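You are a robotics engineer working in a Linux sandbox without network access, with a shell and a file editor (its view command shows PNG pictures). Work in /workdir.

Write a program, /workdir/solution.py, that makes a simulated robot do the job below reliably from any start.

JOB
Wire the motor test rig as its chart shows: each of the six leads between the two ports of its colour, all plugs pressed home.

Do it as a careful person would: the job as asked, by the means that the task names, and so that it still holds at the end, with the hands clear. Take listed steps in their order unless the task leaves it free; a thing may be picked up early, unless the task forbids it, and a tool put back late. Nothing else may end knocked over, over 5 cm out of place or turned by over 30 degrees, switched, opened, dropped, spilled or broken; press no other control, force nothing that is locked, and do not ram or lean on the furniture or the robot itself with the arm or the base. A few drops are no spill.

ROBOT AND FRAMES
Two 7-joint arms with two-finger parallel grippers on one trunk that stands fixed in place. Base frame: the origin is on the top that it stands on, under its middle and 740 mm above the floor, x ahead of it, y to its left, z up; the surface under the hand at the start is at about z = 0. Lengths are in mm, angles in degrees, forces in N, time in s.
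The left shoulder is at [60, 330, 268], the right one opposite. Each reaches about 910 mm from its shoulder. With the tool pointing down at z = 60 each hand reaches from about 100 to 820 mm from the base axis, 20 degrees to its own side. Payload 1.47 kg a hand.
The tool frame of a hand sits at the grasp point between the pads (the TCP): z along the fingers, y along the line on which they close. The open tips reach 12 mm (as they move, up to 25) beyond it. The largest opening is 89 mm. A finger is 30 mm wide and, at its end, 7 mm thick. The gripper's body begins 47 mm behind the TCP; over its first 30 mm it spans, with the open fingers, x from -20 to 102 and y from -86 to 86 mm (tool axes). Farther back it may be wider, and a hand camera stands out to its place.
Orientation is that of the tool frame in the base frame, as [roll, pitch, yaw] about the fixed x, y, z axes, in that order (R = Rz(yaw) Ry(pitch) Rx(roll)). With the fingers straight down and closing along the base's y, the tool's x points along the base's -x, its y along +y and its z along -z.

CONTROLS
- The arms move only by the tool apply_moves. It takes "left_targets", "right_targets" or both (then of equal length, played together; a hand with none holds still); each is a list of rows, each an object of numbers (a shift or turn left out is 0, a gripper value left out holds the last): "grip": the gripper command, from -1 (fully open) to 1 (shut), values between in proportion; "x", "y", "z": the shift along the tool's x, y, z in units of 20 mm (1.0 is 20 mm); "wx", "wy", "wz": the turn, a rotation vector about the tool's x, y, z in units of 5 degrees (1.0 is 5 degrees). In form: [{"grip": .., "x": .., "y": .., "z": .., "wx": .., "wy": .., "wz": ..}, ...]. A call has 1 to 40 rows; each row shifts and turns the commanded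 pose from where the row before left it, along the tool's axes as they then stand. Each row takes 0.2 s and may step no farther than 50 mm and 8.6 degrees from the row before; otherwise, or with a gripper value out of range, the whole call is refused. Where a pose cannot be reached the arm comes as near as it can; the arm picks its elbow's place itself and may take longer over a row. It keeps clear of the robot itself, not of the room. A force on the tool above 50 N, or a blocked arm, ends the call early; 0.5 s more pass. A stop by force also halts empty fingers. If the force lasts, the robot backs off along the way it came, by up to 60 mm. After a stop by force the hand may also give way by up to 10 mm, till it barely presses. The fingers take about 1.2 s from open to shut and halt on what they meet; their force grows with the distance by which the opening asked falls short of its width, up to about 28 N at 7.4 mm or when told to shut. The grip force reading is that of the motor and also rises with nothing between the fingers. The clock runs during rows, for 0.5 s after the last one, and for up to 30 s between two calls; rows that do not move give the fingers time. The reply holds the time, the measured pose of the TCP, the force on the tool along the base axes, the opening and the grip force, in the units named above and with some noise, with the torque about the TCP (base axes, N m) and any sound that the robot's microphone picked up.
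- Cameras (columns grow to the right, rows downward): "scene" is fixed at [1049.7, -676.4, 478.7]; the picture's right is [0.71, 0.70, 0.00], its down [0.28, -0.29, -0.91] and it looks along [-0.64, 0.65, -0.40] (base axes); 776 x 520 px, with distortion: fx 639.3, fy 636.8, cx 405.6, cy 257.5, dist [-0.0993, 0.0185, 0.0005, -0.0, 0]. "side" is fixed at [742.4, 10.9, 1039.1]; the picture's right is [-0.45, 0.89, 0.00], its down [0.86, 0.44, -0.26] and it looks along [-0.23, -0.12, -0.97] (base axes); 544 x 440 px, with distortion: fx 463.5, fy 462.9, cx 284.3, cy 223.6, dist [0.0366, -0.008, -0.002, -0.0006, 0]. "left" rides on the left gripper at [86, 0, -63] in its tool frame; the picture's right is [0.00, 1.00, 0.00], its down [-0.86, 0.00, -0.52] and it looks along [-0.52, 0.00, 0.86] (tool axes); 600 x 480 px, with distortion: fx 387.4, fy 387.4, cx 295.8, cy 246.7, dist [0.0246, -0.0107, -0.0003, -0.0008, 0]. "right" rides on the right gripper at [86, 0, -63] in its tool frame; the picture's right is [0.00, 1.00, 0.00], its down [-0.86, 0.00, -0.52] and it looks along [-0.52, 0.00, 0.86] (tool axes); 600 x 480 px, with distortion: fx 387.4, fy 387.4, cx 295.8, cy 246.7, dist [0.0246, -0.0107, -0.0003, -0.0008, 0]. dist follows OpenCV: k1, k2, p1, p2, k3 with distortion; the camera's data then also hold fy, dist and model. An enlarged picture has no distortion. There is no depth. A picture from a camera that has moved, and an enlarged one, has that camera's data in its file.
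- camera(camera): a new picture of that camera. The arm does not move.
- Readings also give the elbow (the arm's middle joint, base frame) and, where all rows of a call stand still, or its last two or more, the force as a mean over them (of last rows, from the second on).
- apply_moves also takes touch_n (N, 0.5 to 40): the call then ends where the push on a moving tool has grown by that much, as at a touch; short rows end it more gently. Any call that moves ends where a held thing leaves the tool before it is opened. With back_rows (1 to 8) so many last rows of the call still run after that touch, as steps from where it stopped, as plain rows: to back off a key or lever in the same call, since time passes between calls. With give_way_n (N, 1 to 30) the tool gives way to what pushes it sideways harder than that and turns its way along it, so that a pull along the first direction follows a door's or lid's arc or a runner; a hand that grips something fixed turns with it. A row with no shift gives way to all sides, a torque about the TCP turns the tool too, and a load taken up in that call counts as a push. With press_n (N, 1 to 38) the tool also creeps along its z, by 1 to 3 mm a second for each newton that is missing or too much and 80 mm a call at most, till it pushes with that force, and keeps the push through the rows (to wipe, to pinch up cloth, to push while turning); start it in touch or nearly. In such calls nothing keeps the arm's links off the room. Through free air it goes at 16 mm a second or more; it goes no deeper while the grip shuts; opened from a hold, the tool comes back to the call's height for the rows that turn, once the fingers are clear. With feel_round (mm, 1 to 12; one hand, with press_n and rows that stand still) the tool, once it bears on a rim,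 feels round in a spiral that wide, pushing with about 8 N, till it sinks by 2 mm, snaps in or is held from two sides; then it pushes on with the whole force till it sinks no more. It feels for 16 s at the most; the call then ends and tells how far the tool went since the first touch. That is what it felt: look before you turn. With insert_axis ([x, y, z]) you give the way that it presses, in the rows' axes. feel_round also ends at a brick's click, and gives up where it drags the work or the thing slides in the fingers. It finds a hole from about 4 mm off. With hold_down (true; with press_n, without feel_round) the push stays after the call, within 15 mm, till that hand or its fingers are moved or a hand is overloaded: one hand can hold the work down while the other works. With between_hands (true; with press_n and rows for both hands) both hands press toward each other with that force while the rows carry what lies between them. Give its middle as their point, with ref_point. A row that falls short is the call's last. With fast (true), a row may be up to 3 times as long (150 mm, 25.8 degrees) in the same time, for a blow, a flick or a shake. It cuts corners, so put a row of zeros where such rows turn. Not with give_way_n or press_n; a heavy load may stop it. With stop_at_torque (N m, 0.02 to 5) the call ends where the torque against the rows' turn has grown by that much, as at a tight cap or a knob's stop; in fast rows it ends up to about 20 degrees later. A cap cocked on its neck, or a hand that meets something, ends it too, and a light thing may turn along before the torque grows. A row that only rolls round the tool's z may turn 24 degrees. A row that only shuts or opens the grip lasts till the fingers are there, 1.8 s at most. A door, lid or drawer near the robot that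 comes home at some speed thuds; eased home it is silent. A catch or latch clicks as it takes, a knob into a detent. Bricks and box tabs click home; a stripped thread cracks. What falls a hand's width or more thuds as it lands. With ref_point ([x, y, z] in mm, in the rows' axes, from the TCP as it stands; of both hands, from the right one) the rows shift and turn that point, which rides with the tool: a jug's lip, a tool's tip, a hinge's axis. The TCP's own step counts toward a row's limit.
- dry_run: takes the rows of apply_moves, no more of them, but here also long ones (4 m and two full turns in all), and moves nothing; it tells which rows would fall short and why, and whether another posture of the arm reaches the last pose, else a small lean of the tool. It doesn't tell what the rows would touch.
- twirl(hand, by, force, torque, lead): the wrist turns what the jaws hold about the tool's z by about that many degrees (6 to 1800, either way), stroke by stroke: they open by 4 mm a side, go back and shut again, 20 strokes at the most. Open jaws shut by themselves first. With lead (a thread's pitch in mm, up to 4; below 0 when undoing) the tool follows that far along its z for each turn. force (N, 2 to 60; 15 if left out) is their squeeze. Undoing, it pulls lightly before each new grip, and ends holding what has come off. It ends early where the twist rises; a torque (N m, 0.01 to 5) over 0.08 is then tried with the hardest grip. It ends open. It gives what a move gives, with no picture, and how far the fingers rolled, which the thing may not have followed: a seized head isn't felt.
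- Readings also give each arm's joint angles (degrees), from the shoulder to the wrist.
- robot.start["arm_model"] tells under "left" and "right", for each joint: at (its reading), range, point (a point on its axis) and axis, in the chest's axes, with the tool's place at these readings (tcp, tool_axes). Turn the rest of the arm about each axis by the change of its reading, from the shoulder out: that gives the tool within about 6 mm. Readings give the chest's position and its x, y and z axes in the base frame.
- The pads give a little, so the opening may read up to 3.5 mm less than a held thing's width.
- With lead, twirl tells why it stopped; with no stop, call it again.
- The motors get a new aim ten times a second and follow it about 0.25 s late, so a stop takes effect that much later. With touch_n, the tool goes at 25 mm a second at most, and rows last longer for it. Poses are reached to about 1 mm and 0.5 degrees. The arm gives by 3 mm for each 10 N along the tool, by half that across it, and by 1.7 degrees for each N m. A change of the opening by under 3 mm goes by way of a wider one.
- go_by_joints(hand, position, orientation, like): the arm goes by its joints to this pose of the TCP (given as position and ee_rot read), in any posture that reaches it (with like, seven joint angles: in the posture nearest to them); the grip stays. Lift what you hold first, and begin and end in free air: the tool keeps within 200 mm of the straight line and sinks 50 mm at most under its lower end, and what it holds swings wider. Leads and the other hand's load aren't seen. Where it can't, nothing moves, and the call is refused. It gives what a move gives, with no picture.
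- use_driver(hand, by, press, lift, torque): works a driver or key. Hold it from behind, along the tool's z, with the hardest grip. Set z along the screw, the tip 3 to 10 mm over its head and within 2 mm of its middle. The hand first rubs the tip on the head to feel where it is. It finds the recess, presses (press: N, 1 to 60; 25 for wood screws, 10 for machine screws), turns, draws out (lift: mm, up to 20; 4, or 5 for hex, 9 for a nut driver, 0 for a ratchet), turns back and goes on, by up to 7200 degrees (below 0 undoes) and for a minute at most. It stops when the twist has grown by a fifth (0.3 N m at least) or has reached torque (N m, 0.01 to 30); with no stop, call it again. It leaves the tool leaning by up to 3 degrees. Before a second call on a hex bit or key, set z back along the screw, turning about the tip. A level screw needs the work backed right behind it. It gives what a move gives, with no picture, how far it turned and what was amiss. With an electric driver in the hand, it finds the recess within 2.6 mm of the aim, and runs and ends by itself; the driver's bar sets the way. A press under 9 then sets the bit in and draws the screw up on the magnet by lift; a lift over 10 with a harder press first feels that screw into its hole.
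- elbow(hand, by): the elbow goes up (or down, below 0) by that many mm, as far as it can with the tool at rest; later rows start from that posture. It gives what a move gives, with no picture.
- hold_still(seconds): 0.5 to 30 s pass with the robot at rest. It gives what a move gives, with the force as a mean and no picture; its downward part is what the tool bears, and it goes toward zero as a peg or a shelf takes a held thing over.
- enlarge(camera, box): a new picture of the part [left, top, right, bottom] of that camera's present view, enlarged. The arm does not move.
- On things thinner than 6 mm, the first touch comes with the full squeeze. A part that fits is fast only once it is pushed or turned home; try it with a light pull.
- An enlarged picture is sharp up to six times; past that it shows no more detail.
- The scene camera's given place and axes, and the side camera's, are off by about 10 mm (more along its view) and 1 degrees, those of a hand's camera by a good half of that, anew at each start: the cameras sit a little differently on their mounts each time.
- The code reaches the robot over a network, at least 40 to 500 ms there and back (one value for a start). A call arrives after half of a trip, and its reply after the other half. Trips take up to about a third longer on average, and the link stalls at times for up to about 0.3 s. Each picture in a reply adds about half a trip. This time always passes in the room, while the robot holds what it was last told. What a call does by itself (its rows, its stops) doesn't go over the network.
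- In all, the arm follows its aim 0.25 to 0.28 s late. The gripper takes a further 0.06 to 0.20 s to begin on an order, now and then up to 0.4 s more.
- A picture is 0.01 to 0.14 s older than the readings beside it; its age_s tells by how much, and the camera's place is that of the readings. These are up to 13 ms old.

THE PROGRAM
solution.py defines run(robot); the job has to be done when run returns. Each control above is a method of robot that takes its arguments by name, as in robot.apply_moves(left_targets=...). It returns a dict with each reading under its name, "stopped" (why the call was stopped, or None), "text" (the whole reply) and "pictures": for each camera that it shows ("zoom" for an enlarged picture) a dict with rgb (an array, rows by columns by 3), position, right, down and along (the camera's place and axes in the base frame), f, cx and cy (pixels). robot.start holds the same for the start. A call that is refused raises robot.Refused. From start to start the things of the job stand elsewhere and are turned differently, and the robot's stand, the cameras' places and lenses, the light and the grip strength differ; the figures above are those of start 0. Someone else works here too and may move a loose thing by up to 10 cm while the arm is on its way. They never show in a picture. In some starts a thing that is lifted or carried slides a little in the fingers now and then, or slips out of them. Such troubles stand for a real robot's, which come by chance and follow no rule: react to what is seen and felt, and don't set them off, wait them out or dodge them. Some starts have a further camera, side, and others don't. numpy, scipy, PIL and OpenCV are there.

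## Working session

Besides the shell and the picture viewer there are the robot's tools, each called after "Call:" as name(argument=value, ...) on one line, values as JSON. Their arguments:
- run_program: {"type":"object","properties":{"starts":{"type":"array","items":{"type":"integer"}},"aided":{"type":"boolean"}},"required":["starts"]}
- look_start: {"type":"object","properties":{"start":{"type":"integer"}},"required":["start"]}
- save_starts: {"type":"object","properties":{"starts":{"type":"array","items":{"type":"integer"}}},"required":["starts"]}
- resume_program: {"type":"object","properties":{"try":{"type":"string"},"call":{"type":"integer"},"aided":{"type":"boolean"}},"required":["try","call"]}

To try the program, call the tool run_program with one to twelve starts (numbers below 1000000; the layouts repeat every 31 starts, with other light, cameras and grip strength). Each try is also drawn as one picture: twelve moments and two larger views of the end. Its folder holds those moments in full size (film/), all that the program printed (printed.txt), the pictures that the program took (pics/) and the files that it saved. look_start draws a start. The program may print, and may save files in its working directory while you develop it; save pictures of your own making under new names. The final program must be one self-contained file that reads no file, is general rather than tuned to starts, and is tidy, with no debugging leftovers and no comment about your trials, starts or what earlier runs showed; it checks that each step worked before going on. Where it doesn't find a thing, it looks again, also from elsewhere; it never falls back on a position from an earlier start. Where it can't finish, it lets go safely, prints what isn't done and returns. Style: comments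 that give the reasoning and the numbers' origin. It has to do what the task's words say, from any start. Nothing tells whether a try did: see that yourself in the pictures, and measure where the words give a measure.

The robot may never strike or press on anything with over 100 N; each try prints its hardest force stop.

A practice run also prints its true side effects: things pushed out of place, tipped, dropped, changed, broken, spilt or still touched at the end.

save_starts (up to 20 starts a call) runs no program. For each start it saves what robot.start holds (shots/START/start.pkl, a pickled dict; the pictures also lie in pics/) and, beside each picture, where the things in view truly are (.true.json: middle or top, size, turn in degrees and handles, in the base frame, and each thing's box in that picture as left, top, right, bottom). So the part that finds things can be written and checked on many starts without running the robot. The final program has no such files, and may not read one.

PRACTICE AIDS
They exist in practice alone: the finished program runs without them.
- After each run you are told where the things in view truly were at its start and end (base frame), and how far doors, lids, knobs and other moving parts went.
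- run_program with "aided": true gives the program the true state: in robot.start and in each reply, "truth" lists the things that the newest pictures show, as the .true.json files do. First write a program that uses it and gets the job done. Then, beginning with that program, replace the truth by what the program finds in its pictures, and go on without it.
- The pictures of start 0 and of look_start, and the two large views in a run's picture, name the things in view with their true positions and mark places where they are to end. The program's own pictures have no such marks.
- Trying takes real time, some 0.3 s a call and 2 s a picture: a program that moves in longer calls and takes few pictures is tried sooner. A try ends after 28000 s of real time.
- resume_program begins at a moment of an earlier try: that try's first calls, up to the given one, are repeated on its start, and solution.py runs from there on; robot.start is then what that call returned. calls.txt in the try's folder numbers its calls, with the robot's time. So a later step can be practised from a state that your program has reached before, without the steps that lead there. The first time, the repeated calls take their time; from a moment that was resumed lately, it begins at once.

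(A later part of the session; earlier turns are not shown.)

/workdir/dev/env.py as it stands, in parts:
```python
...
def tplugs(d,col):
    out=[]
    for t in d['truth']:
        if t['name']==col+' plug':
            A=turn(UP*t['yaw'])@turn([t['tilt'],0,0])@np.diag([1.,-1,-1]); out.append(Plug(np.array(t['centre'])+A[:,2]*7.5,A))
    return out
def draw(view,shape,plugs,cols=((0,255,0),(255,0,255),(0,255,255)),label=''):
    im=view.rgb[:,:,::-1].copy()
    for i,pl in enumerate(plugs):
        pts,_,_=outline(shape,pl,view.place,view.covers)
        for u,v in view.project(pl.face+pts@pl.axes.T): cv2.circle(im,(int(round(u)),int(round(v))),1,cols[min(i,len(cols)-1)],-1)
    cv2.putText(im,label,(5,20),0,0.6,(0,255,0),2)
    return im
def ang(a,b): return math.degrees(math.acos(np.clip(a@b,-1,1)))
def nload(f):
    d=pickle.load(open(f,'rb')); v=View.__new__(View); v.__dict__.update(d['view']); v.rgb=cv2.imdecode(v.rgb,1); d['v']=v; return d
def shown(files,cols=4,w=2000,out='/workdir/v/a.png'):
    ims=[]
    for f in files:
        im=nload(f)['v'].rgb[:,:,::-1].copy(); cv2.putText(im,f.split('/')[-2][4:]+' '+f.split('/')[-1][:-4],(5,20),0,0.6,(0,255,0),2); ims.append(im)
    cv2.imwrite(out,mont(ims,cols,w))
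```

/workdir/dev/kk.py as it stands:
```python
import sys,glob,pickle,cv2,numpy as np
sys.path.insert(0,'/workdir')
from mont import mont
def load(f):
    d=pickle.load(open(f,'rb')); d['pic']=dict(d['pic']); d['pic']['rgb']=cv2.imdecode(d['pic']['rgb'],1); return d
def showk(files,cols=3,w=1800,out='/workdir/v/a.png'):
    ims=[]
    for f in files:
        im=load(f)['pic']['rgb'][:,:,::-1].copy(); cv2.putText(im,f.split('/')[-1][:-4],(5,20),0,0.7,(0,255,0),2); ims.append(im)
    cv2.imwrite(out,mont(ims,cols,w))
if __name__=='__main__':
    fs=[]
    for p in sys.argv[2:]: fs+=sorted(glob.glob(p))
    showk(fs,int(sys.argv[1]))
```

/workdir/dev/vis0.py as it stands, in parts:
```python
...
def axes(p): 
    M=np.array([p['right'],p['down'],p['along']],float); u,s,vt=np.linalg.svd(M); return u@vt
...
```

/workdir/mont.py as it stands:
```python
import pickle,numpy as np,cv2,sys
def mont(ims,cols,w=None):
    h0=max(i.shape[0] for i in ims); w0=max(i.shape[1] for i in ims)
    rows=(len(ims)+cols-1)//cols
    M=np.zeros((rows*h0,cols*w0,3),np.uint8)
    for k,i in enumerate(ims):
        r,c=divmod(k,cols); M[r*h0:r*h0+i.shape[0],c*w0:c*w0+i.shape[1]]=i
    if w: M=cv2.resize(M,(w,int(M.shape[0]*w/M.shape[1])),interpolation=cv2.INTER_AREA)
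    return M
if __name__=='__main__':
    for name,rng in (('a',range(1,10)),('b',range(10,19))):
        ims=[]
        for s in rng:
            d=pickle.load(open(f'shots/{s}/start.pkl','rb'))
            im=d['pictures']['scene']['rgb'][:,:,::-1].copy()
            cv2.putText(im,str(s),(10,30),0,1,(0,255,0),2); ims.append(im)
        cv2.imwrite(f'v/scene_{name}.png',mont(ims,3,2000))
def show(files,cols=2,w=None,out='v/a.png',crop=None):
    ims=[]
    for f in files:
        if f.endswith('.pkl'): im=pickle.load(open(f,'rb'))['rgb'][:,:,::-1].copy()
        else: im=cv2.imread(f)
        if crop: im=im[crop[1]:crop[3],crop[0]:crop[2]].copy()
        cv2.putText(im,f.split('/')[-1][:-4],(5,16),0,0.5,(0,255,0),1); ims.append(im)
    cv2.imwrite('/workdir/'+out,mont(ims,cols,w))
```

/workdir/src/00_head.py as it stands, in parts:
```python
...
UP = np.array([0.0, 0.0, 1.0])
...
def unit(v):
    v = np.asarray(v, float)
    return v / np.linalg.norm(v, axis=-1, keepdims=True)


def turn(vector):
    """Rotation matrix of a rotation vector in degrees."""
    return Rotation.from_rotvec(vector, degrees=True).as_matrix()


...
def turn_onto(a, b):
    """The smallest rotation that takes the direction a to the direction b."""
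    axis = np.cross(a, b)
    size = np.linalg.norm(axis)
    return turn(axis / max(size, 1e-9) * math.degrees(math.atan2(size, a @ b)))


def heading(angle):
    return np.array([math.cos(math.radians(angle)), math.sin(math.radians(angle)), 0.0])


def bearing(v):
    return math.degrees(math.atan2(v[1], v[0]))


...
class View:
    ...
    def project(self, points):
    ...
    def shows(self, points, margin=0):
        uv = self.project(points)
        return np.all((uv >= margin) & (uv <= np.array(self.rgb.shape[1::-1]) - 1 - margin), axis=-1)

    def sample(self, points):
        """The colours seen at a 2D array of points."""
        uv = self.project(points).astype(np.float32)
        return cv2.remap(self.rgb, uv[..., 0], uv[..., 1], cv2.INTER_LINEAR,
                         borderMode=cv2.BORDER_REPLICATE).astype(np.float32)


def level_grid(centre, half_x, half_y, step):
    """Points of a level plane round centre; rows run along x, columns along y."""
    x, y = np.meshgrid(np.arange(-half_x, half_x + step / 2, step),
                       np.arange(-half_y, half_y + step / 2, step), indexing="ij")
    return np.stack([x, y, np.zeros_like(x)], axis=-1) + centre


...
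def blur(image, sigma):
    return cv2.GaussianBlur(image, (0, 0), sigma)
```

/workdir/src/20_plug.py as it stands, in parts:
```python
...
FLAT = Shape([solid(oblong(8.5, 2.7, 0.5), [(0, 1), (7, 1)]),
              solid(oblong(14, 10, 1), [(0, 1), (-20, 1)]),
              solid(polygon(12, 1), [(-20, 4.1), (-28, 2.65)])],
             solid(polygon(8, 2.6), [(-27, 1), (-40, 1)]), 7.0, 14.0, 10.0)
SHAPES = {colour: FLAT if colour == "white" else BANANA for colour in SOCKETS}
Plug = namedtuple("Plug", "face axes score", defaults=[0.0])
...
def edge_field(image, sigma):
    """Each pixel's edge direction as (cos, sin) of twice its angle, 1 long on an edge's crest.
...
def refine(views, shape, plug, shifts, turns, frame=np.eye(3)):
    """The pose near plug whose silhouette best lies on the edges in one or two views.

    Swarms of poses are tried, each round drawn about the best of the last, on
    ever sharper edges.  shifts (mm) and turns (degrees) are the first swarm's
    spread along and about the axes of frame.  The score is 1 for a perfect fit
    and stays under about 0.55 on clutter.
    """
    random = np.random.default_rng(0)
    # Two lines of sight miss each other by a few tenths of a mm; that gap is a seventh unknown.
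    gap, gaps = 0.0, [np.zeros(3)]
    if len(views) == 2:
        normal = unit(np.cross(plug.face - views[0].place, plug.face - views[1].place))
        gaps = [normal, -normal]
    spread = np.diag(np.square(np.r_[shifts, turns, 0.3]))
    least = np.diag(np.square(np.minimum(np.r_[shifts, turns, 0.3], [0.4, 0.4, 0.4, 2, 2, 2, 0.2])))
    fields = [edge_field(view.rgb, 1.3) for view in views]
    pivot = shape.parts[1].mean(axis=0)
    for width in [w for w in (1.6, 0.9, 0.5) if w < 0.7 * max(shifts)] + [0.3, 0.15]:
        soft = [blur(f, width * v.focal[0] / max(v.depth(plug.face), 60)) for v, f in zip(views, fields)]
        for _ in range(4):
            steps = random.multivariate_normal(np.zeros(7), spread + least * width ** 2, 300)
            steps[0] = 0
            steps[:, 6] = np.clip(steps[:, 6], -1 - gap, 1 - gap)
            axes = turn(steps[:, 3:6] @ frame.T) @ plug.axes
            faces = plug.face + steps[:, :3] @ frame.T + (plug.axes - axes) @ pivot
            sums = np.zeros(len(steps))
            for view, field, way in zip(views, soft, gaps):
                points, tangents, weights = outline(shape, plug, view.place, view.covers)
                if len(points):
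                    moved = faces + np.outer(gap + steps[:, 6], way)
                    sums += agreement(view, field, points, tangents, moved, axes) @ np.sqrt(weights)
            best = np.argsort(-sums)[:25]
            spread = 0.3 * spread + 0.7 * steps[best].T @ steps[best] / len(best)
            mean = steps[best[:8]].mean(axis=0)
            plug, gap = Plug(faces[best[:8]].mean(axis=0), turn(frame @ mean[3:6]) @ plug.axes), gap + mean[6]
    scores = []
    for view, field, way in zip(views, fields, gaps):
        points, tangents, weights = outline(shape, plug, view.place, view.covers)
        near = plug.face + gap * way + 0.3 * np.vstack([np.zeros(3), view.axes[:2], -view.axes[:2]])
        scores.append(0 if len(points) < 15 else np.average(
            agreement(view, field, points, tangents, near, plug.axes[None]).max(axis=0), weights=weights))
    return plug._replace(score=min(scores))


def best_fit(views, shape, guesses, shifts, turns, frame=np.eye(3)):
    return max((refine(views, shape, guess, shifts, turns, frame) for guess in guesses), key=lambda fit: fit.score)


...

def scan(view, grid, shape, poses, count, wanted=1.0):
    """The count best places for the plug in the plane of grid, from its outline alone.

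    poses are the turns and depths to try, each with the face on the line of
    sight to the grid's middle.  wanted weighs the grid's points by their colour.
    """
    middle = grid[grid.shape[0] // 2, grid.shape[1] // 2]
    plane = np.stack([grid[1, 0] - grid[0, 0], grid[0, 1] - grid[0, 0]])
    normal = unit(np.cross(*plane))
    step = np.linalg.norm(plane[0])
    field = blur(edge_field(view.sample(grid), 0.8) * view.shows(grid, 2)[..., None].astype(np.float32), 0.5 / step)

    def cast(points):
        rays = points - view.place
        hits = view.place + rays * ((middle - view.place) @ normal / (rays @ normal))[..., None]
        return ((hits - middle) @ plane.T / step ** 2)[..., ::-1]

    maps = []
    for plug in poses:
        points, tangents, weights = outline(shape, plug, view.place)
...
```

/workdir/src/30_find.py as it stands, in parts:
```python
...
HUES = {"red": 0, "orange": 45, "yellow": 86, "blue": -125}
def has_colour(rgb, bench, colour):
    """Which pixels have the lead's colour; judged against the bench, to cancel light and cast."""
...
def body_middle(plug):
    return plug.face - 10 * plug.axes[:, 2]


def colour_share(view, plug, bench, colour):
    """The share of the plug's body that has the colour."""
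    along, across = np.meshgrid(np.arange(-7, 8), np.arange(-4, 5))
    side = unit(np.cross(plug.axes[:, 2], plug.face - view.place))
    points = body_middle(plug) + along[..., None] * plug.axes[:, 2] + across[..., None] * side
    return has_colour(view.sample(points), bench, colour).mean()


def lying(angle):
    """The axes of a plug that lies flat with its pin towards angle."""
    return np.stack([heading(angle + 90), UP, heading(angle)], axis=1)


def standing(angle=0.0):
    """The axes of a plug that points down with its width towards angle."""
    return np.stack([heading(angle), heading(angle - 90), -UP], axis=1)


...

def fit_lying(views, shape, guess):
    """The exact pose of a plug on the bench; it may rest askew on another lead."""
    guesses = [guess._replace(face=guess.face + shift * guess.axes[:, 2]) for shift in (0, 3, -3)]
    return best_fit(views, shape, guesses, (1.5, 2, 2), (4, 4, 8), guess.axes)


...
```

```bash
cd /workdir; grep -h -A1 " land " runs/011_*/printed.txt runs/009_*/printed.txt | grep -v "^--" | paste - - | sed 's/  */ /g' | cut -c1-150 | awk '{print}' | head -40; python - <<'EOF'
exec(open('/workdir/dev/env.py').read())
L=[f for f in sorted(glob.glob('runs/011_start2/k*_lift_*.pkl')) if 135<int(f.split('/')[-1][1:5])<175]+[f for f in sorted(glob.glob('runs/011_start0/k*_lift_*.pkl')) if 289<int(f.split('/')[-1][1:5])<318]
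shown(L,4,1800)
EOF
```

```text
 30 land right -6.114488166818839 -> None (array([ 455.3, -306.1, 1.2]), 18.9)	 31 close_on right -> True 12.3
 93 land left -4.107971164153212 -> None (array([438.2, 201.5, 3.7]), 19.3)	 94 close_on left -> True 12.3
 179 land right -14.084064693770252 -> None (array([ 528.2, -402.7, 1.1]), 19.0)	 180 close_on right -> True 11.8
 241 land left -6.191904351308462 -> None (array([562.9, 282.5, 1.1]), 19.7)	 242 close_on left -> True 12.0
 301 land left -8.810859078186157 -> None (array([528.3, 229.4, 7.7]), 19.1)	 302 close_on left -> False 6.8
 315 land left -5.307293455797843 -> None (array([527.9, 232.3, 4. ]), 18.9)	 316 close_on left -> True 12.0
 386 land right -7.33928518547975 -> None (array([ 472.9, -372.1, 0. ]), 21.3)	 387 close_on right -> True 14.0
 53 land right -5.582342339011774 -> None (array([ 433.9, -301.2, 1.1]), 19.2)	 54 close_on right -> True 12.6
 118 land left -4.582127947978509 -> None (array([413.8, 222.5, 7.5]), 18.7)	 119 close_on left -> False 0.0
 133 land left -4.157717842693556 -> None (array([405. , 220.8, 7.3]), 19.5)	 134 close_on left -> False 0.0
 193 land right -14.30723431670932 -> None (array([ 476.4, -402.6, 0. ]), 19.1)	 194 close_on right -> True 12.0
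 316 land left -5.36560098239449 -> None (array([485.8, 205.5, 0.9]), 18.6)	 317 close_on left -> True 11.9
 378 land left -5.811723917015911 -> None (array([480.1, 246.1, 0. ]), 18.8)	 379 close_on left -> True 11.6
 442 land right -7.339658635158907 -> None (array([ 423.4, -358.5, 0. ]), 20.5)	 443 close_on right -> True 13.9
 31 land right -5.499974906138531 -> None (array([ 509.8, -275.6, 0.9]), 18.6)	 32 close_on right -> True 11.8
 91 land left -6.22060325291204 -> None (array([443.1, 268.6, 1.2]), 19.4)	 92 close_on left -> True 12.5
 150 land right -6.166965719444715 -> None (array([ 383.8, -348.5, 8.5]), 18.8)	 151 close_on right -> False 0.0
 171 land right -10.351037991880128 -> None (array([ 374.7, -345.5, 1. ]), 18.2)	 172 close_on right -> True 11.7
 236 land left -5.687037628691933 -> None (array([496. , 347.7, 0.3]), 19.1)	 237 close_on left -> True 12.1
 296 land left -5.297121678561219 -> None (array([445.4, 305.5, 0. ]), 19.3)	 297 close_on left -> True 12.0
 359 land right -7.7576143493710505 -> None (array([ 402.3, -304.9, 0.7]), 20.9)	 360 close_on right -> True 13.9
```

View /workdir/v/a.png

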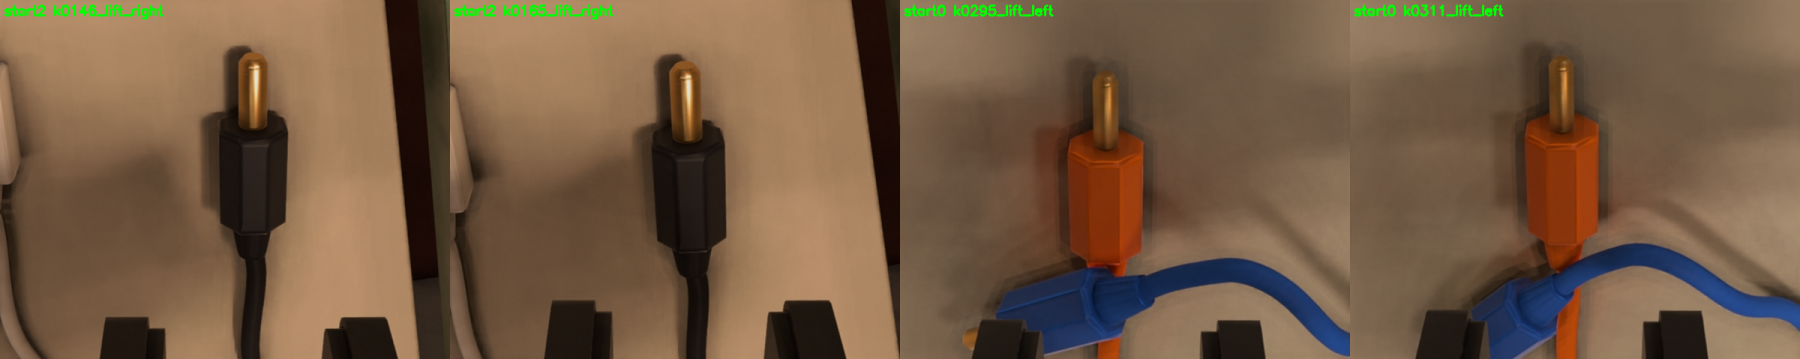

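```bash
cd /workdir; cat > dev/t_lift.py <<'EOF'
exec(open('/workdir/dev/env.py').read())
import re
ims=[]
for run in sys.argv[1:]:
    al=sorted(glob.glob(run+'/k*.pkl')); txt=open(run+'/printed.txt').read()
    picks=[(int(a),c) for a,c in re.findall(r'>> (\d+) \S+ pick (\w+)',txt)]
    for f in al:
        if '_lift_' not in f: continue
        n=int(f.split('/')[-1][1:5]); col=[c for a,c in picks if a<n][-1]
        if col=='white': continue
        d=nload(f); tp=tplugs(d,col)
        if not tp: continue
        t=min(tp,key=lambda p:np.linalg.norm(p.face-d['pose'][d['hand']][0]))
        prev=[g for g in al[:al.index(f)] if '_spot_'+d['hand'] in g][-8:]
        vs=[nload(g)['v'] for g in prev]; v0=min(vs,key=lambda v:np.linalg.norm(v.project(body_middle(t))-[300,240])+1000*(v.focal[0]<1500))
        p1=fit_lying([v0],SHAPES[col],t); p2=fit_lying([v0,d['v']],SHAPES[col],p1); p3=fit_lying([d['v']],SHAPES[col],t); p4=fit_lying([v0,d['v']],SHAPES[col],t)
        print(f[5:],col,*[f'{(body_middle(p)-body_middle(t)).round(1)} {ang(p.axes[:,2],t.axes[:,2]):.0f} {p.score:.2f} |' for p in (p1,p2,p3,p4)], round(ang(unit(t.face-v0.place),unit(t.face-d['v'].place))))
        if col=='black': ims+=[draw(v0,SHAPES[col],[t,p1]),draw(d['v'],SHAPES[col],[t,p2])]
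cv2.imwrite('v/a.png',mont(ims,4,2000))
EOF
python dev/t_lift.py runs/011_start2 runs/011_start0 runs/011_start15; grep -A3 "pick black" runs/011_start2/printed.txt | cut -c1-200
```

```text
011_start2/k0025_lift_right.pkl red [ 0.1  0.3 -2. ] 3 0.88 | [-0.   0.3 -1.5] 0 0.85 | [ 0.6  0.1 -0.8] 2 0.87 | [ 0.   0.3 -1.4] 1 0.85 | 33
011_start2/k0085_lift_left.pkl blue [ 0.1 -1.6 -1.8] 2 0.86 | [ 0.2 -1.4 -2.1] 3 0.86 | [ 0.9 -1.3 -1.2] 2 0.88 | [ 0.2 -1.4 -2.2] 4 0.86 | 22
011_start2/k0146_lift_right.pkl black [3.1 4.7 5.2] 6 0.72 | [ 0.5  1.9 -5.3] 8 0.59 | [-0.   0.  -2.2] 4 0.84 | [ 0.3  1.7 -5. ] 7 0.58 | 16
011_start2/k0165_lift_right.pkl black [-0.2  1.6 -4.7] 5 0.69 | [-1.8  0.4 -6.3] 11 0.68 | [ 1.2 -0.7  0.1] 1 0.87 | [-1.7  0.4 -6.1] 11 0.68 | 25
011_start2/k0230_lift_left.pkl yellow [ 0.3 -1.9 -3. ] 1 0.89 | [ 0.2 -1.8 -1.6] 2 0.89 | [-0.1 -1.5 -2. ] 3 0.90 | [ 0.1 -1.7 -1.7] 2 0.89 | 32
011_start2/k0290_lift_left.pkl orange [ 0.4 -2.   1.6] 13 0.88 | [ 0.  -1.8 -1.3] 2 0.88 | [ 0.5 -1.6 -0.5] 1 0.90 | [ 0.1 -1.8 -1.3] 2 0.88 | 20
011_start0/k0025_lift_right.pkl red [-0.9 -0.3 -1.6] 2 0.87 | [-0.8 -0.3 -2.1] 4 0.86 | [0.6 0.2 0.1] 2 0.91 | [-0.8 -0.3 -2.1] 4 0.86 | 21
011_start0/k0089_lift_left.pkl blue [ 3.3  0.6 11.1] 3 0.86 | [-0.7 -1.2 -0.2] 1 0.89 | [-0.6 -1.1 -0. ] 1 0.91 | [-0.7 -1.2 -0.2] 1 0.90 | 16
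011_start0/k0173_lift_right.pkl black [ 0.1  2.9 -4.8] 1 0.82 | [ -0.9   0.6 -10.3] 8 0.69 | [ 0.7 -0.3 -1. ] 2 0.86 | [ 0.3 -0.4 -1.8] 2 0.85 | 28
011_start0/k0237_lift_left.pkl yellow [-0.8 -1.7 -1.2] 4 0.86 | [-0.7 -1.2 -2.1] 2 0.89 | [-0.8 -0.9 -2.2] 2 0.91 | [-0.8 -1.1 -2.1] 2 0.89 | 33
011_start0/k0295_lift_left.pkl orange [-0.7 -2.  -8.5] 3 0.72 | [-0.6 -1.3 -4.5] 7 0.70 | [-0.6 -0.9 -1. ] 2 0.82 | [-1.1 -1.3 -1.8] 2 0.73 | 28
011_start0/k0311_lift_left.pkl orange [-1.2 -2.3 -3.6] 0 0.87 | [-1.1 -1.5 -1.1] 1 0.87 | [-0.8 -1.3 -0.9] 1 0.88 | [-1.1 -1.5 -1.3] 2 0.87 | 32
011_start15/k0023_lift_left.pkl red [ 0. -1.  1.] 6 0.00 | [ 0.1 -2.1  1.9] 12 0.00 | [ 0. -1.  1.] 6 0.00 | [ 0. -1.  1.] 6 0.00 | 22
011_start15/k0034_lift_left.pkl red [ 0. -1.  1.] 6 0.00 | [ 0.1 -2.1  1.9] 12 0.00 | [ 0. -1.  1.] 6 0.00 | [ 0. -1.  1.] 6 0.00 | 21
011_start15/k0047_lift_right.pkl red [ 0.4 -1.   0.3] 2 0.88 | [ 0.2 -0.7 -1.6] 3 0.87 | [ 1.2 -0.7 -0. ] 1 0.89 | [ 0.2 -0.7 -1.5] 3 0.87 | 26
011_start15/k0113_lift_left.pkl blue [-1.   0.1 -0.8] 2 0.88 | [-1.   0.1 -0.7] 2 0.88 | [0.2 0.2 1.2] 1 0.90 | [-0.9  0.1 -0.6] 2 0.88 | 17
011_start15/k0128_lift_left.pkl blue [-1.1  0.   0.5] 19 0.86 | [-1.   0.2 -0.2] 1 0.88 | [-0.8  0.3  0. ] 1 0.89 | [-1.   0.1 -0.2] 1 0.89 | 22
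011_start15/k0154_lift_left.pkl blue [-1.5 -0.  -1. ] 2 0.88 | [-1.6 -0.2 -1.4] 3 0.78 | [-0.9 -0.5  0.1] 1 0.78 | [-1.6 -0.3 -1.4] 4 0.76 | 15
011_start15/k0173_lift_left.pkl blue [-1.4 -3.  -0.8] 3 0.72 | [-2.9 -0.7 -4.7] 4 0.71 | [-0.3 -0.4  1.3] 3 0.80 | [-2.5 -0.6 -4.2] 5 0.69 | 25
011_start15/k0188_lift_right.pkl black [ 0.3  2.9 -3.5] 1 0.81 | [ -1.    0.5 -10. ] 12 0.67 | [ 0.4 -0.4 -0.1] 1 0.86 | [ 0.4 -0.4 -0.1] 1 0.86 | 29
011_start15/k0313_lift_left.pkl yellow [-1.4  0.8 -1.5] 2 0.89 | [-1.5  0.7 -1.4] 2 0.89 | [-1.6  0.5 -1.2] 3 0.92 | [-1.5  0.7 -1.5] 1 0.89 | 33
011_start15/k0375_lift_left.pkl orange [-0.9  0.1  6.1] 7 0.90 | [-1.5 -0.4 -1.8] 3 0.91 | [-0.8 -0.8 -0.6] 2 0.90 | [-1.6 -0.3 -1.8] 3 0.91 | 27
>> 135 214.8 pick black elb 567 543
   141 spot left black 30 275 140 [6] -> [] 
   143 spot right black 30 -325 140 [6] -> [rightP([ 396.1 -350.     9.1] pin[ 0.97 -0.2  -0.14] w77 s0.71)] 
   # 149 232.1 apply_moves None stopped in row 12 (right hand): the force on the tool changed by as much as was asked; the commanded pose now 
--
>> 154 241.1 pick black elb 546 553
   160 spot left black 30 275 140 [6] -> [] 
   162 spot right black 30 -325 140 [6] -> [rightP([ 395.2 -348.     0.7] pin[ 0.96 -0.24 -0.14] w77 s0.70)] 
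   # 170 259.9 apply_moves None stopped in row 13 (right hand): the force on the tool changed by as much as was asked; the commanded pose now 
```

View /workdir/v/a.png

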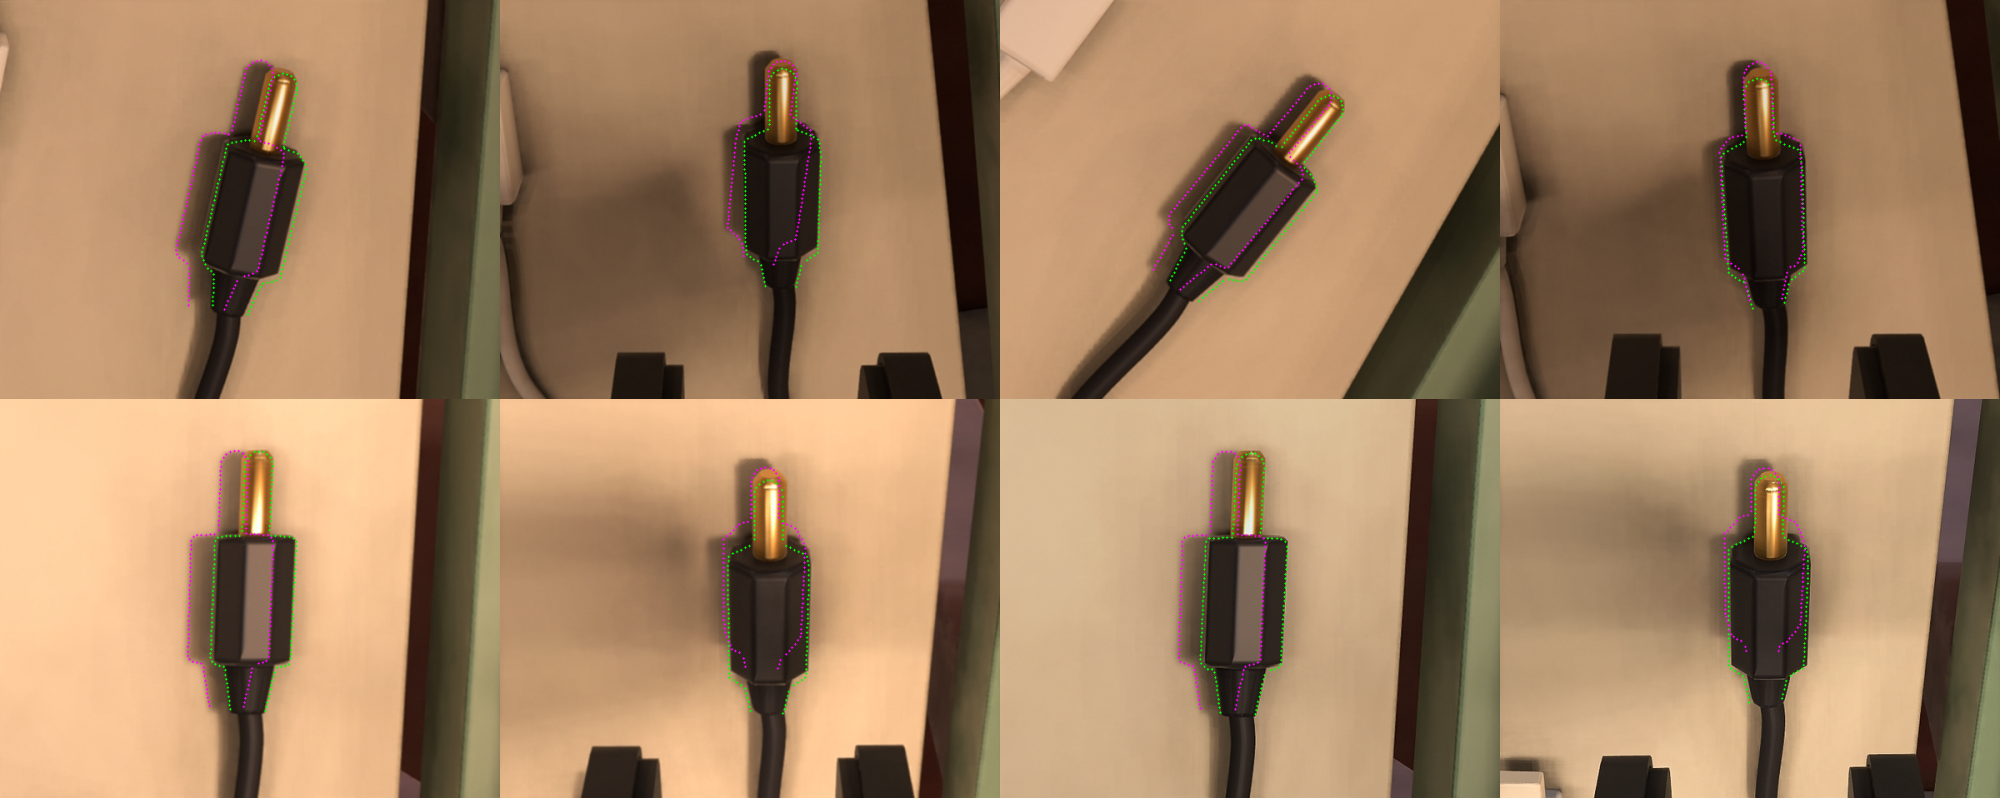

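```bash
cd /workdir; cp -r src src_011; python - <<'EOF'
s=open('src/20_plug.py').read()
s=s.replace('''    spread along and about the axes of frame.  The score is 1 for a perfect fit
    and stays under about 0.55 on clutter.
''','''    spread along and about the axes of frame; the pose strays three times that
    at most.  The score is 1 for a perfect fit and under about 0.6 on clutter.
''')
s=s.replace('''    gap, gaps = 0.0, [np.zeros(3)]
''','''    gaps = [np.zeros(3)]
''')
s=s.replace('''    spread = np.diag(np.square(np.r_[shifts, turns, 0.3]))
    least = np.diag(np.square(np.minimum(np.r_[shifts, turns, 0.3], [0.4, 0.4, 0.4, 2, 2, 2, 0.2])))
''','''    sizes, gone = np.r_[shifts, turns, 0.33], np.zeros(7)
    spread = np.diag(np.square(sizes))
    least = np.diag(np.square(np.minimum(sizes, [0.4, 0.4, 0.4, 2, 2, 2, 0.2])))
''')
s=s.replace('''            steps[:, 6] = np.clip(steps[:, 6], -1 - gap, 1 - gap)
''','''            steps = np.clip(steps, -3 * sizes - gone, 3 * sizes - gone)
''')
s=s.replace("np.outer(gap + steps[:, 6], way)","np.outer(gone[6] + steps[:, 6], way)")
s=s.replace('''            plug, gap = Plug(faces[best[:8]].mean(axis=0), turn(frame @ mean[3:6]) @ plug.axes), gap + mean[6]
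''','''            plug, gone = Plug(faces[best[:8]].mean(axis=0), turn(frame @ mean[3:6]) @ plug.axes), gone + mean
''')
s=s.replace("near = plug.face + gap * way","near = plug.face + gone[6] * way")
s=s.replace('''def scan(view, grid, shape, poses, count, wanted=1.0):''','''def scan(view, grid, shape, poses, count, wanted=1.0, before=None):''')
s=s.replace('''    sight to the grid's middle.  wanted weighs the grid's points by their colour.
''','''    sight to the grid's middle.  wanted weighs the grid's points as places for the
    body.  Edges that were there before the plug came, in the same view, don't count.
''')
s=s.replace('''    field = blur(edge_field(view.sample(grid), 0.8) * view.shows(grid, 2)[..., None].astype(np.float32), 0.5 / step)
''','''    field = edge_field(view.sample(grid), 0.8) - (edge_field(before.sample(grid), 0.8) if before else 0)
    field = blur(field * view.shows(grid, 2)[..., None].astype(np.float32), 0.5 / step)
''')
open('src/20_plug.py','w').write(s)

s=open('src/30_find.py').read()
a=s.index('def colour_share'); b=s.index('def lying')
s=s[:a]+'''def looks_like(view, plug, bench, colour):
    """Whether the body has the lead's colour and, unlike a part of something bigger, has none beside its pin."""
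    side = unit(np.cross(plug.axes[:, 2], plug.face - view.place))

    def share(along, across):
        along, across = np.meshgrid(along, across)
        points = plug.face + along[..., None] * plug.axes[:, 2] + across[..., None] * side
        return has_colour(view.sample(points), bench, colour).mean()

    body = share(np.arange(-17, -2), np.arange(-4, 5))
    return body > 0.5 and (colour not in HUES or share(np.arange(6, 16), [-7, -6, -5, 5, 6, 7]) < 0.4)


'''+s[b:]
a=s.index('def fit_lying')
s=s[:a]+'''def fit_lying(view, shape, guess):
    """The exact pose of a plug on the bench; it may rest askew on another lead."""
    def nudged(plug, axis, shifts):
        return [plug._replace(face=plug.face + shift * plug.axes[:, axis]) for shift in shifts]

    rough = best_fit([view], shape, nudged(guess, 2, (0, 3, -3)), (1.5, 3, 2), (4, 4, 8), guess.axes)
    if rough.score < 0.45:
        return rough
    # The plug's shadow has the same outline, a few mm to one side.
    return best_fit([view], shape, nudged(rough, 0, (0, 3, -3)), (0.7, 0.7, 0.7), (2, 2, 4), guess.axes)


def scan_air(view, centre, reach, shape, before=None, eye=None):
    """Likely places of a plug that hangs within reach of centre; the depth is only rough.

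    With eye, the plug is known to lie on the line from there through centre.
    A lead keeps a bend that it was given, so the plug may hang 50 degrees askew.
    """
    sight = unit(centre - view.place)
    across = unit(np.cross(sight, UP))
    plane = level_grid(np.zeros(3), (reach if eye is None else 0.5 * reach) + 30, reach + 20, 0.9)
    grid = centre + plane[..., :1] * np.cross(sight, across) + plane[..., 1:2] * across
    wanted = 1.0
    if eye is not None:
        wanted = np.exp(-np.square((grid - centre) @ unit(np.cross(sight, centre - eye)) / 6)).astype(np.float32)
    for sways, nods in ((range(-14, 15, 7), [0]), (range(-54, 55, 9), [0, -25, 25])):
        poses = [Plug(view.place + (centre - view.place) * depth,
                      turn(sight * sway) @ turn(across * nod) @ standing(bearing(across) + roll))
                 for depth in 1.1 ** np.arange(-round(reach / 22), round(reach / 22) + 1)
                 for sway in sways for nod in nods for roll in ((0, 35, -35) if shape is FLAT else (11,))]
        found = scan(view, grid, shape, poses, 3, wanted, before)
        if found[0].score > 0.42:
            break
    return found


def fit_hanging(views, shape, first, seconds):
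    """The pose of a hanging plug from its place in the first view and its likely places in the second."""
    fit = Plug(None, None)
    for second in seconds:
        rays = [unit(body_middle(plug) - view.place) for plug, view in zip((first, second), views)]
        lengths = np.linalg.lstsq(np.stack([rays[0], -rays[1]], axis=1), views[1].place - views[0].place, rcond=None)[0]
        middle = np.mean([view.place + length * ray for view, length, ray in zip(views, lengths, rays)], axis=0)
        # Each view gives a plane that holds the plug's axis.
        pin = unit(np.cross(np.cross(rays[0], first.axes[:, 2]), np.cross(rays[1], second.axes[:, 2])))
        pins = (pin * np.sign(-pin[2]), unit(first.axes[:, 2] + second.axes[:, 2]))
        guesses = [Plug(middle + 10 * pin, turn_onto(-UP, pin) @ standing(roll))
                   for pin in pins for roll in (range(0, 180, 45) if shape is FLAT else (11,))]
        fit = max(fit, best_fit(views, shape, guesses, (2.5, 2.5, 2.5), (7, 7, 12)), key=lambda plug: plug.score)
        if fit.score > 0.62:
            break
    return fit
'''
open('src/30_find.py','w').write(s)
EOF
cat > dev/t_hang.py <<'EOF'
exec(open('/workdir/dev/env.py').read())
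import re
ims=[]
for run in sys.argv[1:]:
    txt=open(run+'/printed.txt').read()
    hs=[(int(a),c) for a,c in re.findall(r'>> (\d+) \S+ hand_over (\w+)',txt)]
    fs=sorted(glob.glob(run+'/k*_sight_hanging_*.pkl'))
    for f1,f2 in zip(fs[::2],fs[1::2]):
        n=int(f1.split('/')[-1][1:5]); col=[c for a,c in hs if a<n][-1]; sh=SHAPES[col]
        d1,d2=nload(f1),nload(f2); v1,v2=d1['v'],d2['v']
        p,R=d1['pose'][d1['hand']]; ex=p+R@np.array([11,0,31])-75*heading(bearing(R[:,0]))
        t0=time.time(); c1=scan_air(v1,ex,55,sh); t1=time.time()
        c2=scan_air(v2,body_middle(c1[0]),45,sh,eye=v1.place); t2=time.time()
        fit=fit_hanging([v1,v2],sh,c1[0],c2); t3=time.time()
        tp=tplugs(d1,col); e=''
        if tp: t=min(tp,key=lambda p:p.face[2] if p.face[2]>50 else 999); e=f'{(fit.face-t.face).round(1)} {ang(fit.axes[:,2],t.axes[:,2]):.0f} tilt {ang(-UP,t.axes[:,2]):.0f}'
        print(f1[9:21],col,[round(float(c.score),2) for c in c1+c2],f'{fit.score:.2f}',e,f'{t1-t0:.1f} {t2-t1:.1f} {t3-t2:.1f}',flush=True)
        if col=='white' or fit.score<0.7: ims+=[draw(v1,sh,[fit,c1[0]],label=f1[9:21]),draw(v2,sh,[fit,c2[0]])]
cv2.imwrite('v/a.png',mont(ims[:36],6,2000))
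EOF
python dev/t_hang.py runs/011_start0 runs/011_start15 runs/011_start2
```

```text
start0/k0037 red [0.68, 0.32, 0.3, 0.53, 0.26, 0.21] 0.91 [-0.2 -0.  -0.6] 1 tilt 3 0.1 0.1 0.4
start0/k0051 red [0.45, 0.35, 0.32, 0.59, 0.21, 0.18] 0.84 [-0.8  0.7 -1.2] 6 tilt 3 0.1 0.1 0.4
start0/k0100 blue [0.48, 0.34, 0.33, 0.53, 0.27, 0.22] 0.81 [-0.2 -0.4 -0.6] 2 tilt 7 0.1 0.1 0.4
start0/k0113 blue [0.53, 0.38, 0.36, 0.49, 0.19, 0.17] 0.87 [ 0.3 -2.1 -0.5] 8 tilt 4 0.1 0.1 0.4Traceback (most recent call last):
  File "/workdir/dev/t_hang.py", line 16, in <module>
    if tp: t=min(tp,key=lambda p:p.face[2] if p.face[2]>50 else 999); e=f'{(fit.face-t.face).round(1)} {ang(fit.axes[:,2],t.axes[:,2]):.0f} tilt {ang(-UP,t.axes[:,2]):.0f}'
                                                                            ~~~~~~~~^~~~~~~
TypeError: unsupported operand type(s) for -: 'NoneType' and 'float'
```

View /workdir/v/a.png

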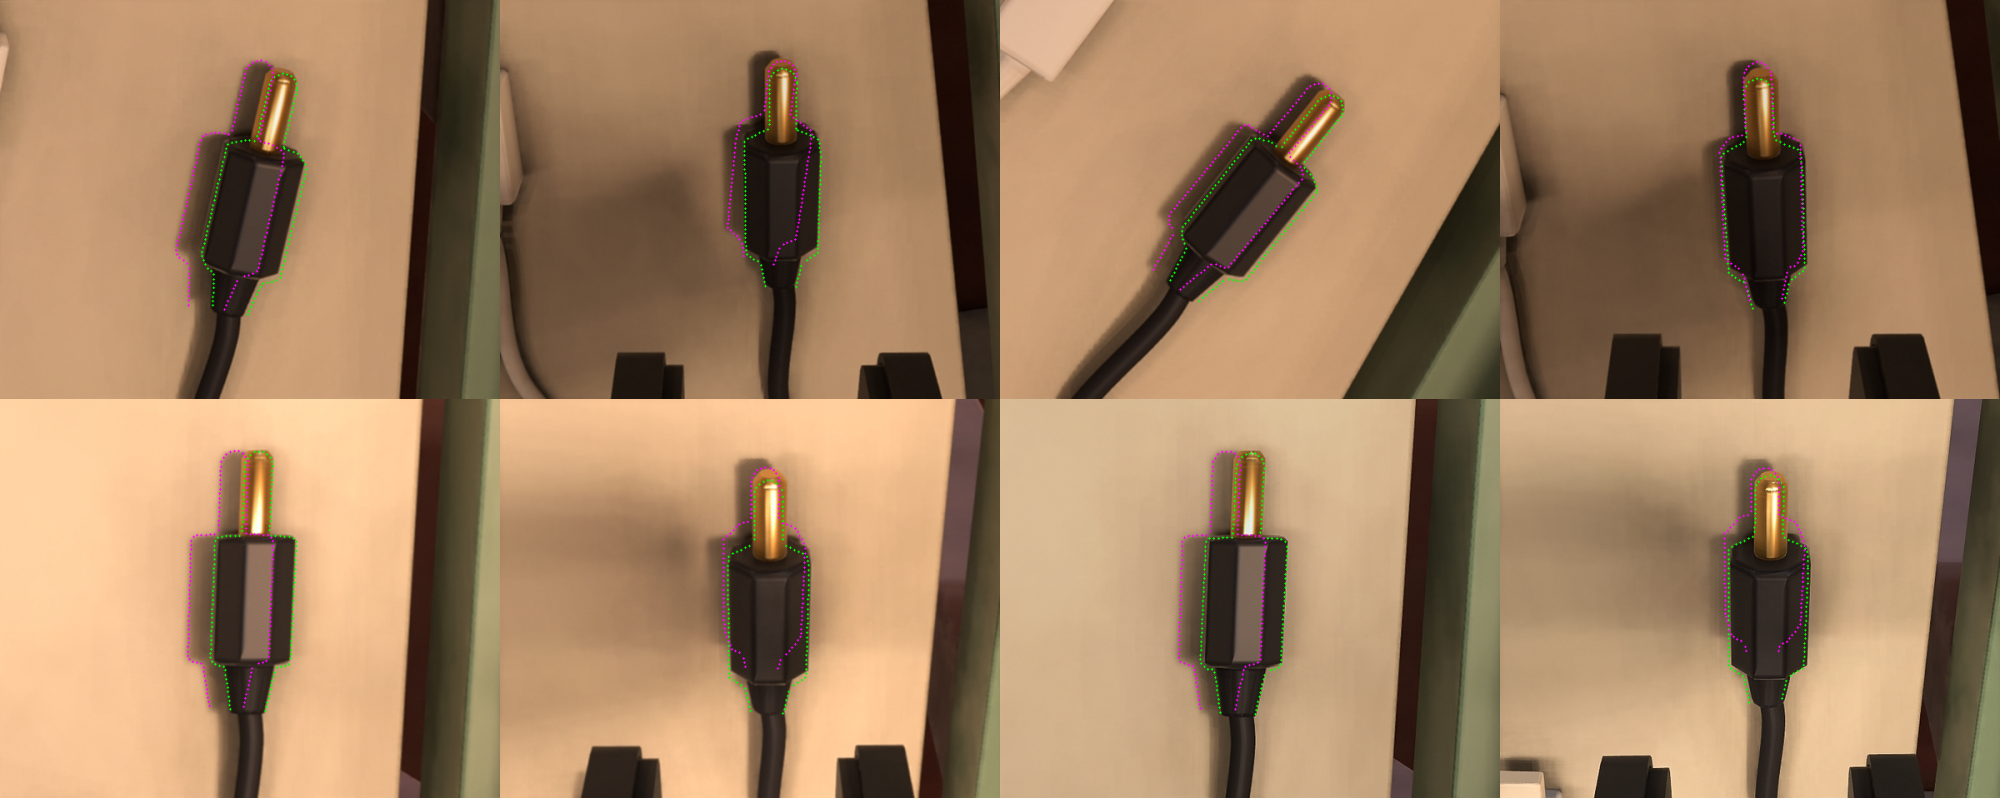

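```bash
cd /workdir; python - <<'EOF'
s=open('src/30_find.py').read()
a=s.index("    for sways, nods in"); b=s.index("def fit_hanging")
s=s[:a]+'''    poses = [Plug(view.place + (centre - view.place) * depth,
                  turn(sight * sway) @ turn(across * nod) @ standing(bearing(across) + roll))
             for depth in 1.1 ** np.arange(-3, 4) for sway in range(-56, 57, 8) for nod in (-30, 0, 25)
             for roll in ((0, 35, -35) if shape is FLAT else (11,))]
    return scan(view, grid, shape, poses, 3, wanted, before)


'''+s[b:]
s=s.replace("fit = Plug(None, None)","fit = first._replace(score=0.0)")
open('src/30_find.py','w').write(s)
EOF
python dev/t_hang.py runs/011_start0 runs/011_start15 runs/011_start2
```

```text
start0/k0037 red [0.69, 0.45, 0.4, 0.61, 0.34, 0.3] 0.91 [-0.2 -0.1 -0.6] 1 tilt 3 1.3 1.0 0.4
start0/k0051 red [0.47, 0.39, 0.38, 0.59, 0.28, 0.28] 0.84 [-0.8  0.7 -1.2] 6 tilt 3 1.3 1.0 0.4
start0/k0100 blue [0.51, 0.4, 0.39, 0.49, 0.27, 0.27] 0.80 [-0.2 -0.4 -0.7] 2 tilt 7 1.3 1.0 0.4
start0/k0113 blue [0.53, 0.47, 0.39, 0.49, 0.31, 0.24] 0.87 [ 0.2 -2.1 -0.5] 8 tilt 4 1.3 1.1 0.4
start0/k0133 blue [0.41, 0.38, 0.37, 0.0, 0.0, 0.0] 0.00 [ 42.2 -38.7 -46.5] 65 tilt 39 1.3 1.0 1.2
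start0/k0142 blue [0.42, 0.37, 0.37, 0.0, 0.0, 0.0] 0.00 [ 41.7 -36.1 -54. ] 64 tilt 38 1.3 1.0 1.3
start0/k0151 blue [0.38, 0.38, 0.38, 0.34, 0.32, 0.29] 0.42 [ 51.7  13.6 -73.1] 46 tilt 38 1.3 1.0 1.0
start0/k0186 black [0.68, 0.48, 0.4, 0.7, 0.3, 0.27] 0.91 [ 0.1 -0.5 -0.8] 1 tilt 3 1.3 1.1 0.4
start0/k0201 black [0.48, 0.38, 0.37, 0.6, 0.26, 0.26] 0.81 [ 0.1  1.  -1.3] 9 tilt 5 1.3 1.0 0.4
start0/k0248 yellow [0.48, 0.41, 0.39, 0.5, 0.27, 0.26] 0.77 [ 0.3 -0.8 -1.2] 2 tilt 3 1.3 1.1 0.4
start0/k0261 yellow [0.57, 0.42, 0.41, 0.53, 0.31, 0.27] 0.87 [ 0.2 -1.9 -0.5] 9 tilt 5 1.4 1.1 0.4
start0/k0322 orange [0.63, 0.49, 0.41, 0.46, 0.3, 0.29] 0.78 [33.2 12.7  0.2] 42 tilt 4 1.4 1.0 0.4
start0/k0330 orange [0.48, 0.42, 0.4, 0.42, 0.37, 0.27] 0.81 [-0.2 -0.4 -0.7] 2 tilt 3 1.3 1.0 0.4
start0/k0343 orange [0.55, 0.43, 0.43, 0.5, 0.38, 0.29] 0.84 [-0.  -2.2 -0.4] 5 tilt 3 1.3 1.0 0.4
start0/k0393 white [0.42, 0.41, 0.35, 0.37, 0.31, 0.25] 0.71  3.8 3.1 1.7
start0/k0407 white [0.4, 0.4, 0.4, 0.28, 0.23, 0.23] 0.42  4.0 3.2 4.6
start0/k0416 white [0.44, 0.39, 0.38, 0.46, 0.29, 0.29] 0.71  3.8 3.1 1.6
start0/k0422 white [0.42, 0.41, 0.4, 0.25, 0.25, 0.23] 0.47  3.9 3.3 4.3
start0/k0431 white [0.46, 0.41, 0.39, 0.39, 0.31, 0.27] 0.79  3.8 3.1 1.5
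start0/k0440 white [0.41, 0.41, 0.41, 0.41, 0.37, 0.35] 0.54  3.8 3.1 4.0
start15/k006 red [0.66, 0.44, 0.41, 0.64, 0.3, 0.28] 0.92 [-0.3 -0.1 -0.4] 1 tilt 4 1.3 1.0 0.4
start15/k007 red [0.55, 0.39, 0.37, 0.65, 0.31, 0.27] 0.85 [-0.4  0.2 -0.7] 5 tilt 3 1.3 1.0 0.4
start15/k020 black [0.64, 0.42, 0.41, 0.62, 0.3, 0.29] 0.92 [ 0.1  0.3 -0.2] 1 tilt 2 1.2 1.0 0.4
start15/k021 black [0.44, 0.4, 0.4, 0.6, 0.28, 0.27] 0.86 [-0.9  1.  -0.4] 5 tilt 3 1.3 1.1 0.4
start15/k026 black [0.38, 0.38, 0.37, 0.3, 0.28, 0.25] 0.40 [14.6 98.5  4.5] 15 tilt 22 1.3 1.0 1.2
start15/k032 yellow [0.49, 0.37, 0.36, 0.52, 0.26, 0.26] 0.86 [-0.4 -0.2 -0.2] 5 tilt 6 1.3 1.0 0.4
start15/k033 yellow [0.54, 0.42, 0.41, 0.49, 0.26, 0.25] 0.85 [ 0.  -1.  -0.9] 10 tilt 5 1.3 1.0 0.4
start15/k038 orange [0.47, 0.37, 0.37, 0.45, 0.25, 0.24] 0.82 [-0.4 -1.  -0.8] 2 tilt 4 1.3 1.0 0.4
start15/k039 orange [0.54, 0.47, 0.43, 0.51, 0.26, 0.26] 0.83 [-0.9 -1.2 -0.6] 10 tilt 5 1.3 1.0 0.4
start15/k044 white [0.43, 0.4, 0.39, 0.44, 0.28, 0.27] 0.79  3.8 3.1 1.5
start15/k045 white [0.4, 0.39, 0.38, 0.29, 0.23, 0.22] 0.37  3.8 3.2 4.3
start15/k046 white [0.42, 0.4, 0.37, 0.29, 0.23, 0.23] 0.35  4.0 3.1 4.0
start15/k047 white [0.4, 0.39, 0.39, 0.43, 0.27, 0.25] 0.74  3.9 3.2 1.5
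start2/k0038 red [0.65, 0.4, 0.4, 0.65, 0.28, 0.28] 0.89 [ 0.6 -0.5 -0.5] 2 tilt 3 1.3 1.0 0.4
start2/k0051 red [0.49, 0.38, 0.37, 0.66, 0.28, 0.26] 0.84 [-0.2  1.2 -1.6] 5 tilt 3 1.3 1.0 0.4
start2/k0098 blue [0.52, 0.38, 0.37, 0.47, 0.27, 0.26] 0.82 [-0.1  0.5 -0.4] 2 tilt 4 1.3 1.0 0.4
start2/k0110 blue [0.56, 0.43, 0.41, 0.47, 0.3, 0.28] 0.84 [ 0.4 -2.  -0.2] 7 tilt 4 1.3 1.0 0.4
start2/k0178 black [0.64, 0.41, 0.39, 0.66, 0.3, 0.28] 0.89 [ 1.1 -0.7 -0.2] 1 tilt 3 1.3 1.1 0.4
start2/k0192 black [0.66, 0.39, 0.39, 0.58, 0.34, 0.31] 0.91 [-0.5  0.9 -0.8] 7 tilt 4 1.3 1.1 0.4
start2/k0243 yellow [0.59, 0.38, 0.36, 0.49, 0.3, 0.29] 0.82 [ 0.3 -0.5 -0.5] 2 tilt 3 1.3 1.0 0.4
start2/k0256 yellow [0.59, 0.43, 0.39, 0.55, 0.3, 0.29] 0.88 [ 0.4 -1.6  0. ] 10 tilt 5 1.3 1.0 0.4
start2/k0303 orange [0.53, 0.37, 0.37, 0.45, 0.28, 0.27] 0.84 [-0.1 -0.1 -1. ] 2 tilt 4 1.3 1.0 0.4
start2/k0316 orange [0.58, 0.43, 0.42, 0.51, 0.31, 0.31] 0.87 [ 1.3 -1.5 -0.6] 8 tilt 4 1.3 1.0 0.4
start2/k0366 white [0.42, 0.38, 0.36, 0.41, 0.3, 0.27] 0.73  3.9 3.1 1.6
start2/k0381 white [0.42, 0.4, 0.4, 0.29, 0.27, 0.26] 0.79  3.9 3.2 1.6
start2/k0390 white [0.4, 0.39, 0.39, 0.35, 0.27, 0.27] 0.74  4.0 3.3 1.8
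start2/k0399 white [0.45, 0.38, 0.38, 0.36, 0.28, 0.26] 0.81  4.1 3.4 1.5
start2/k0408 white [0.43, 0.41, 0.4, 0.39, 0.28, 0.26] 0.72  3.9 3.4 1.5
```

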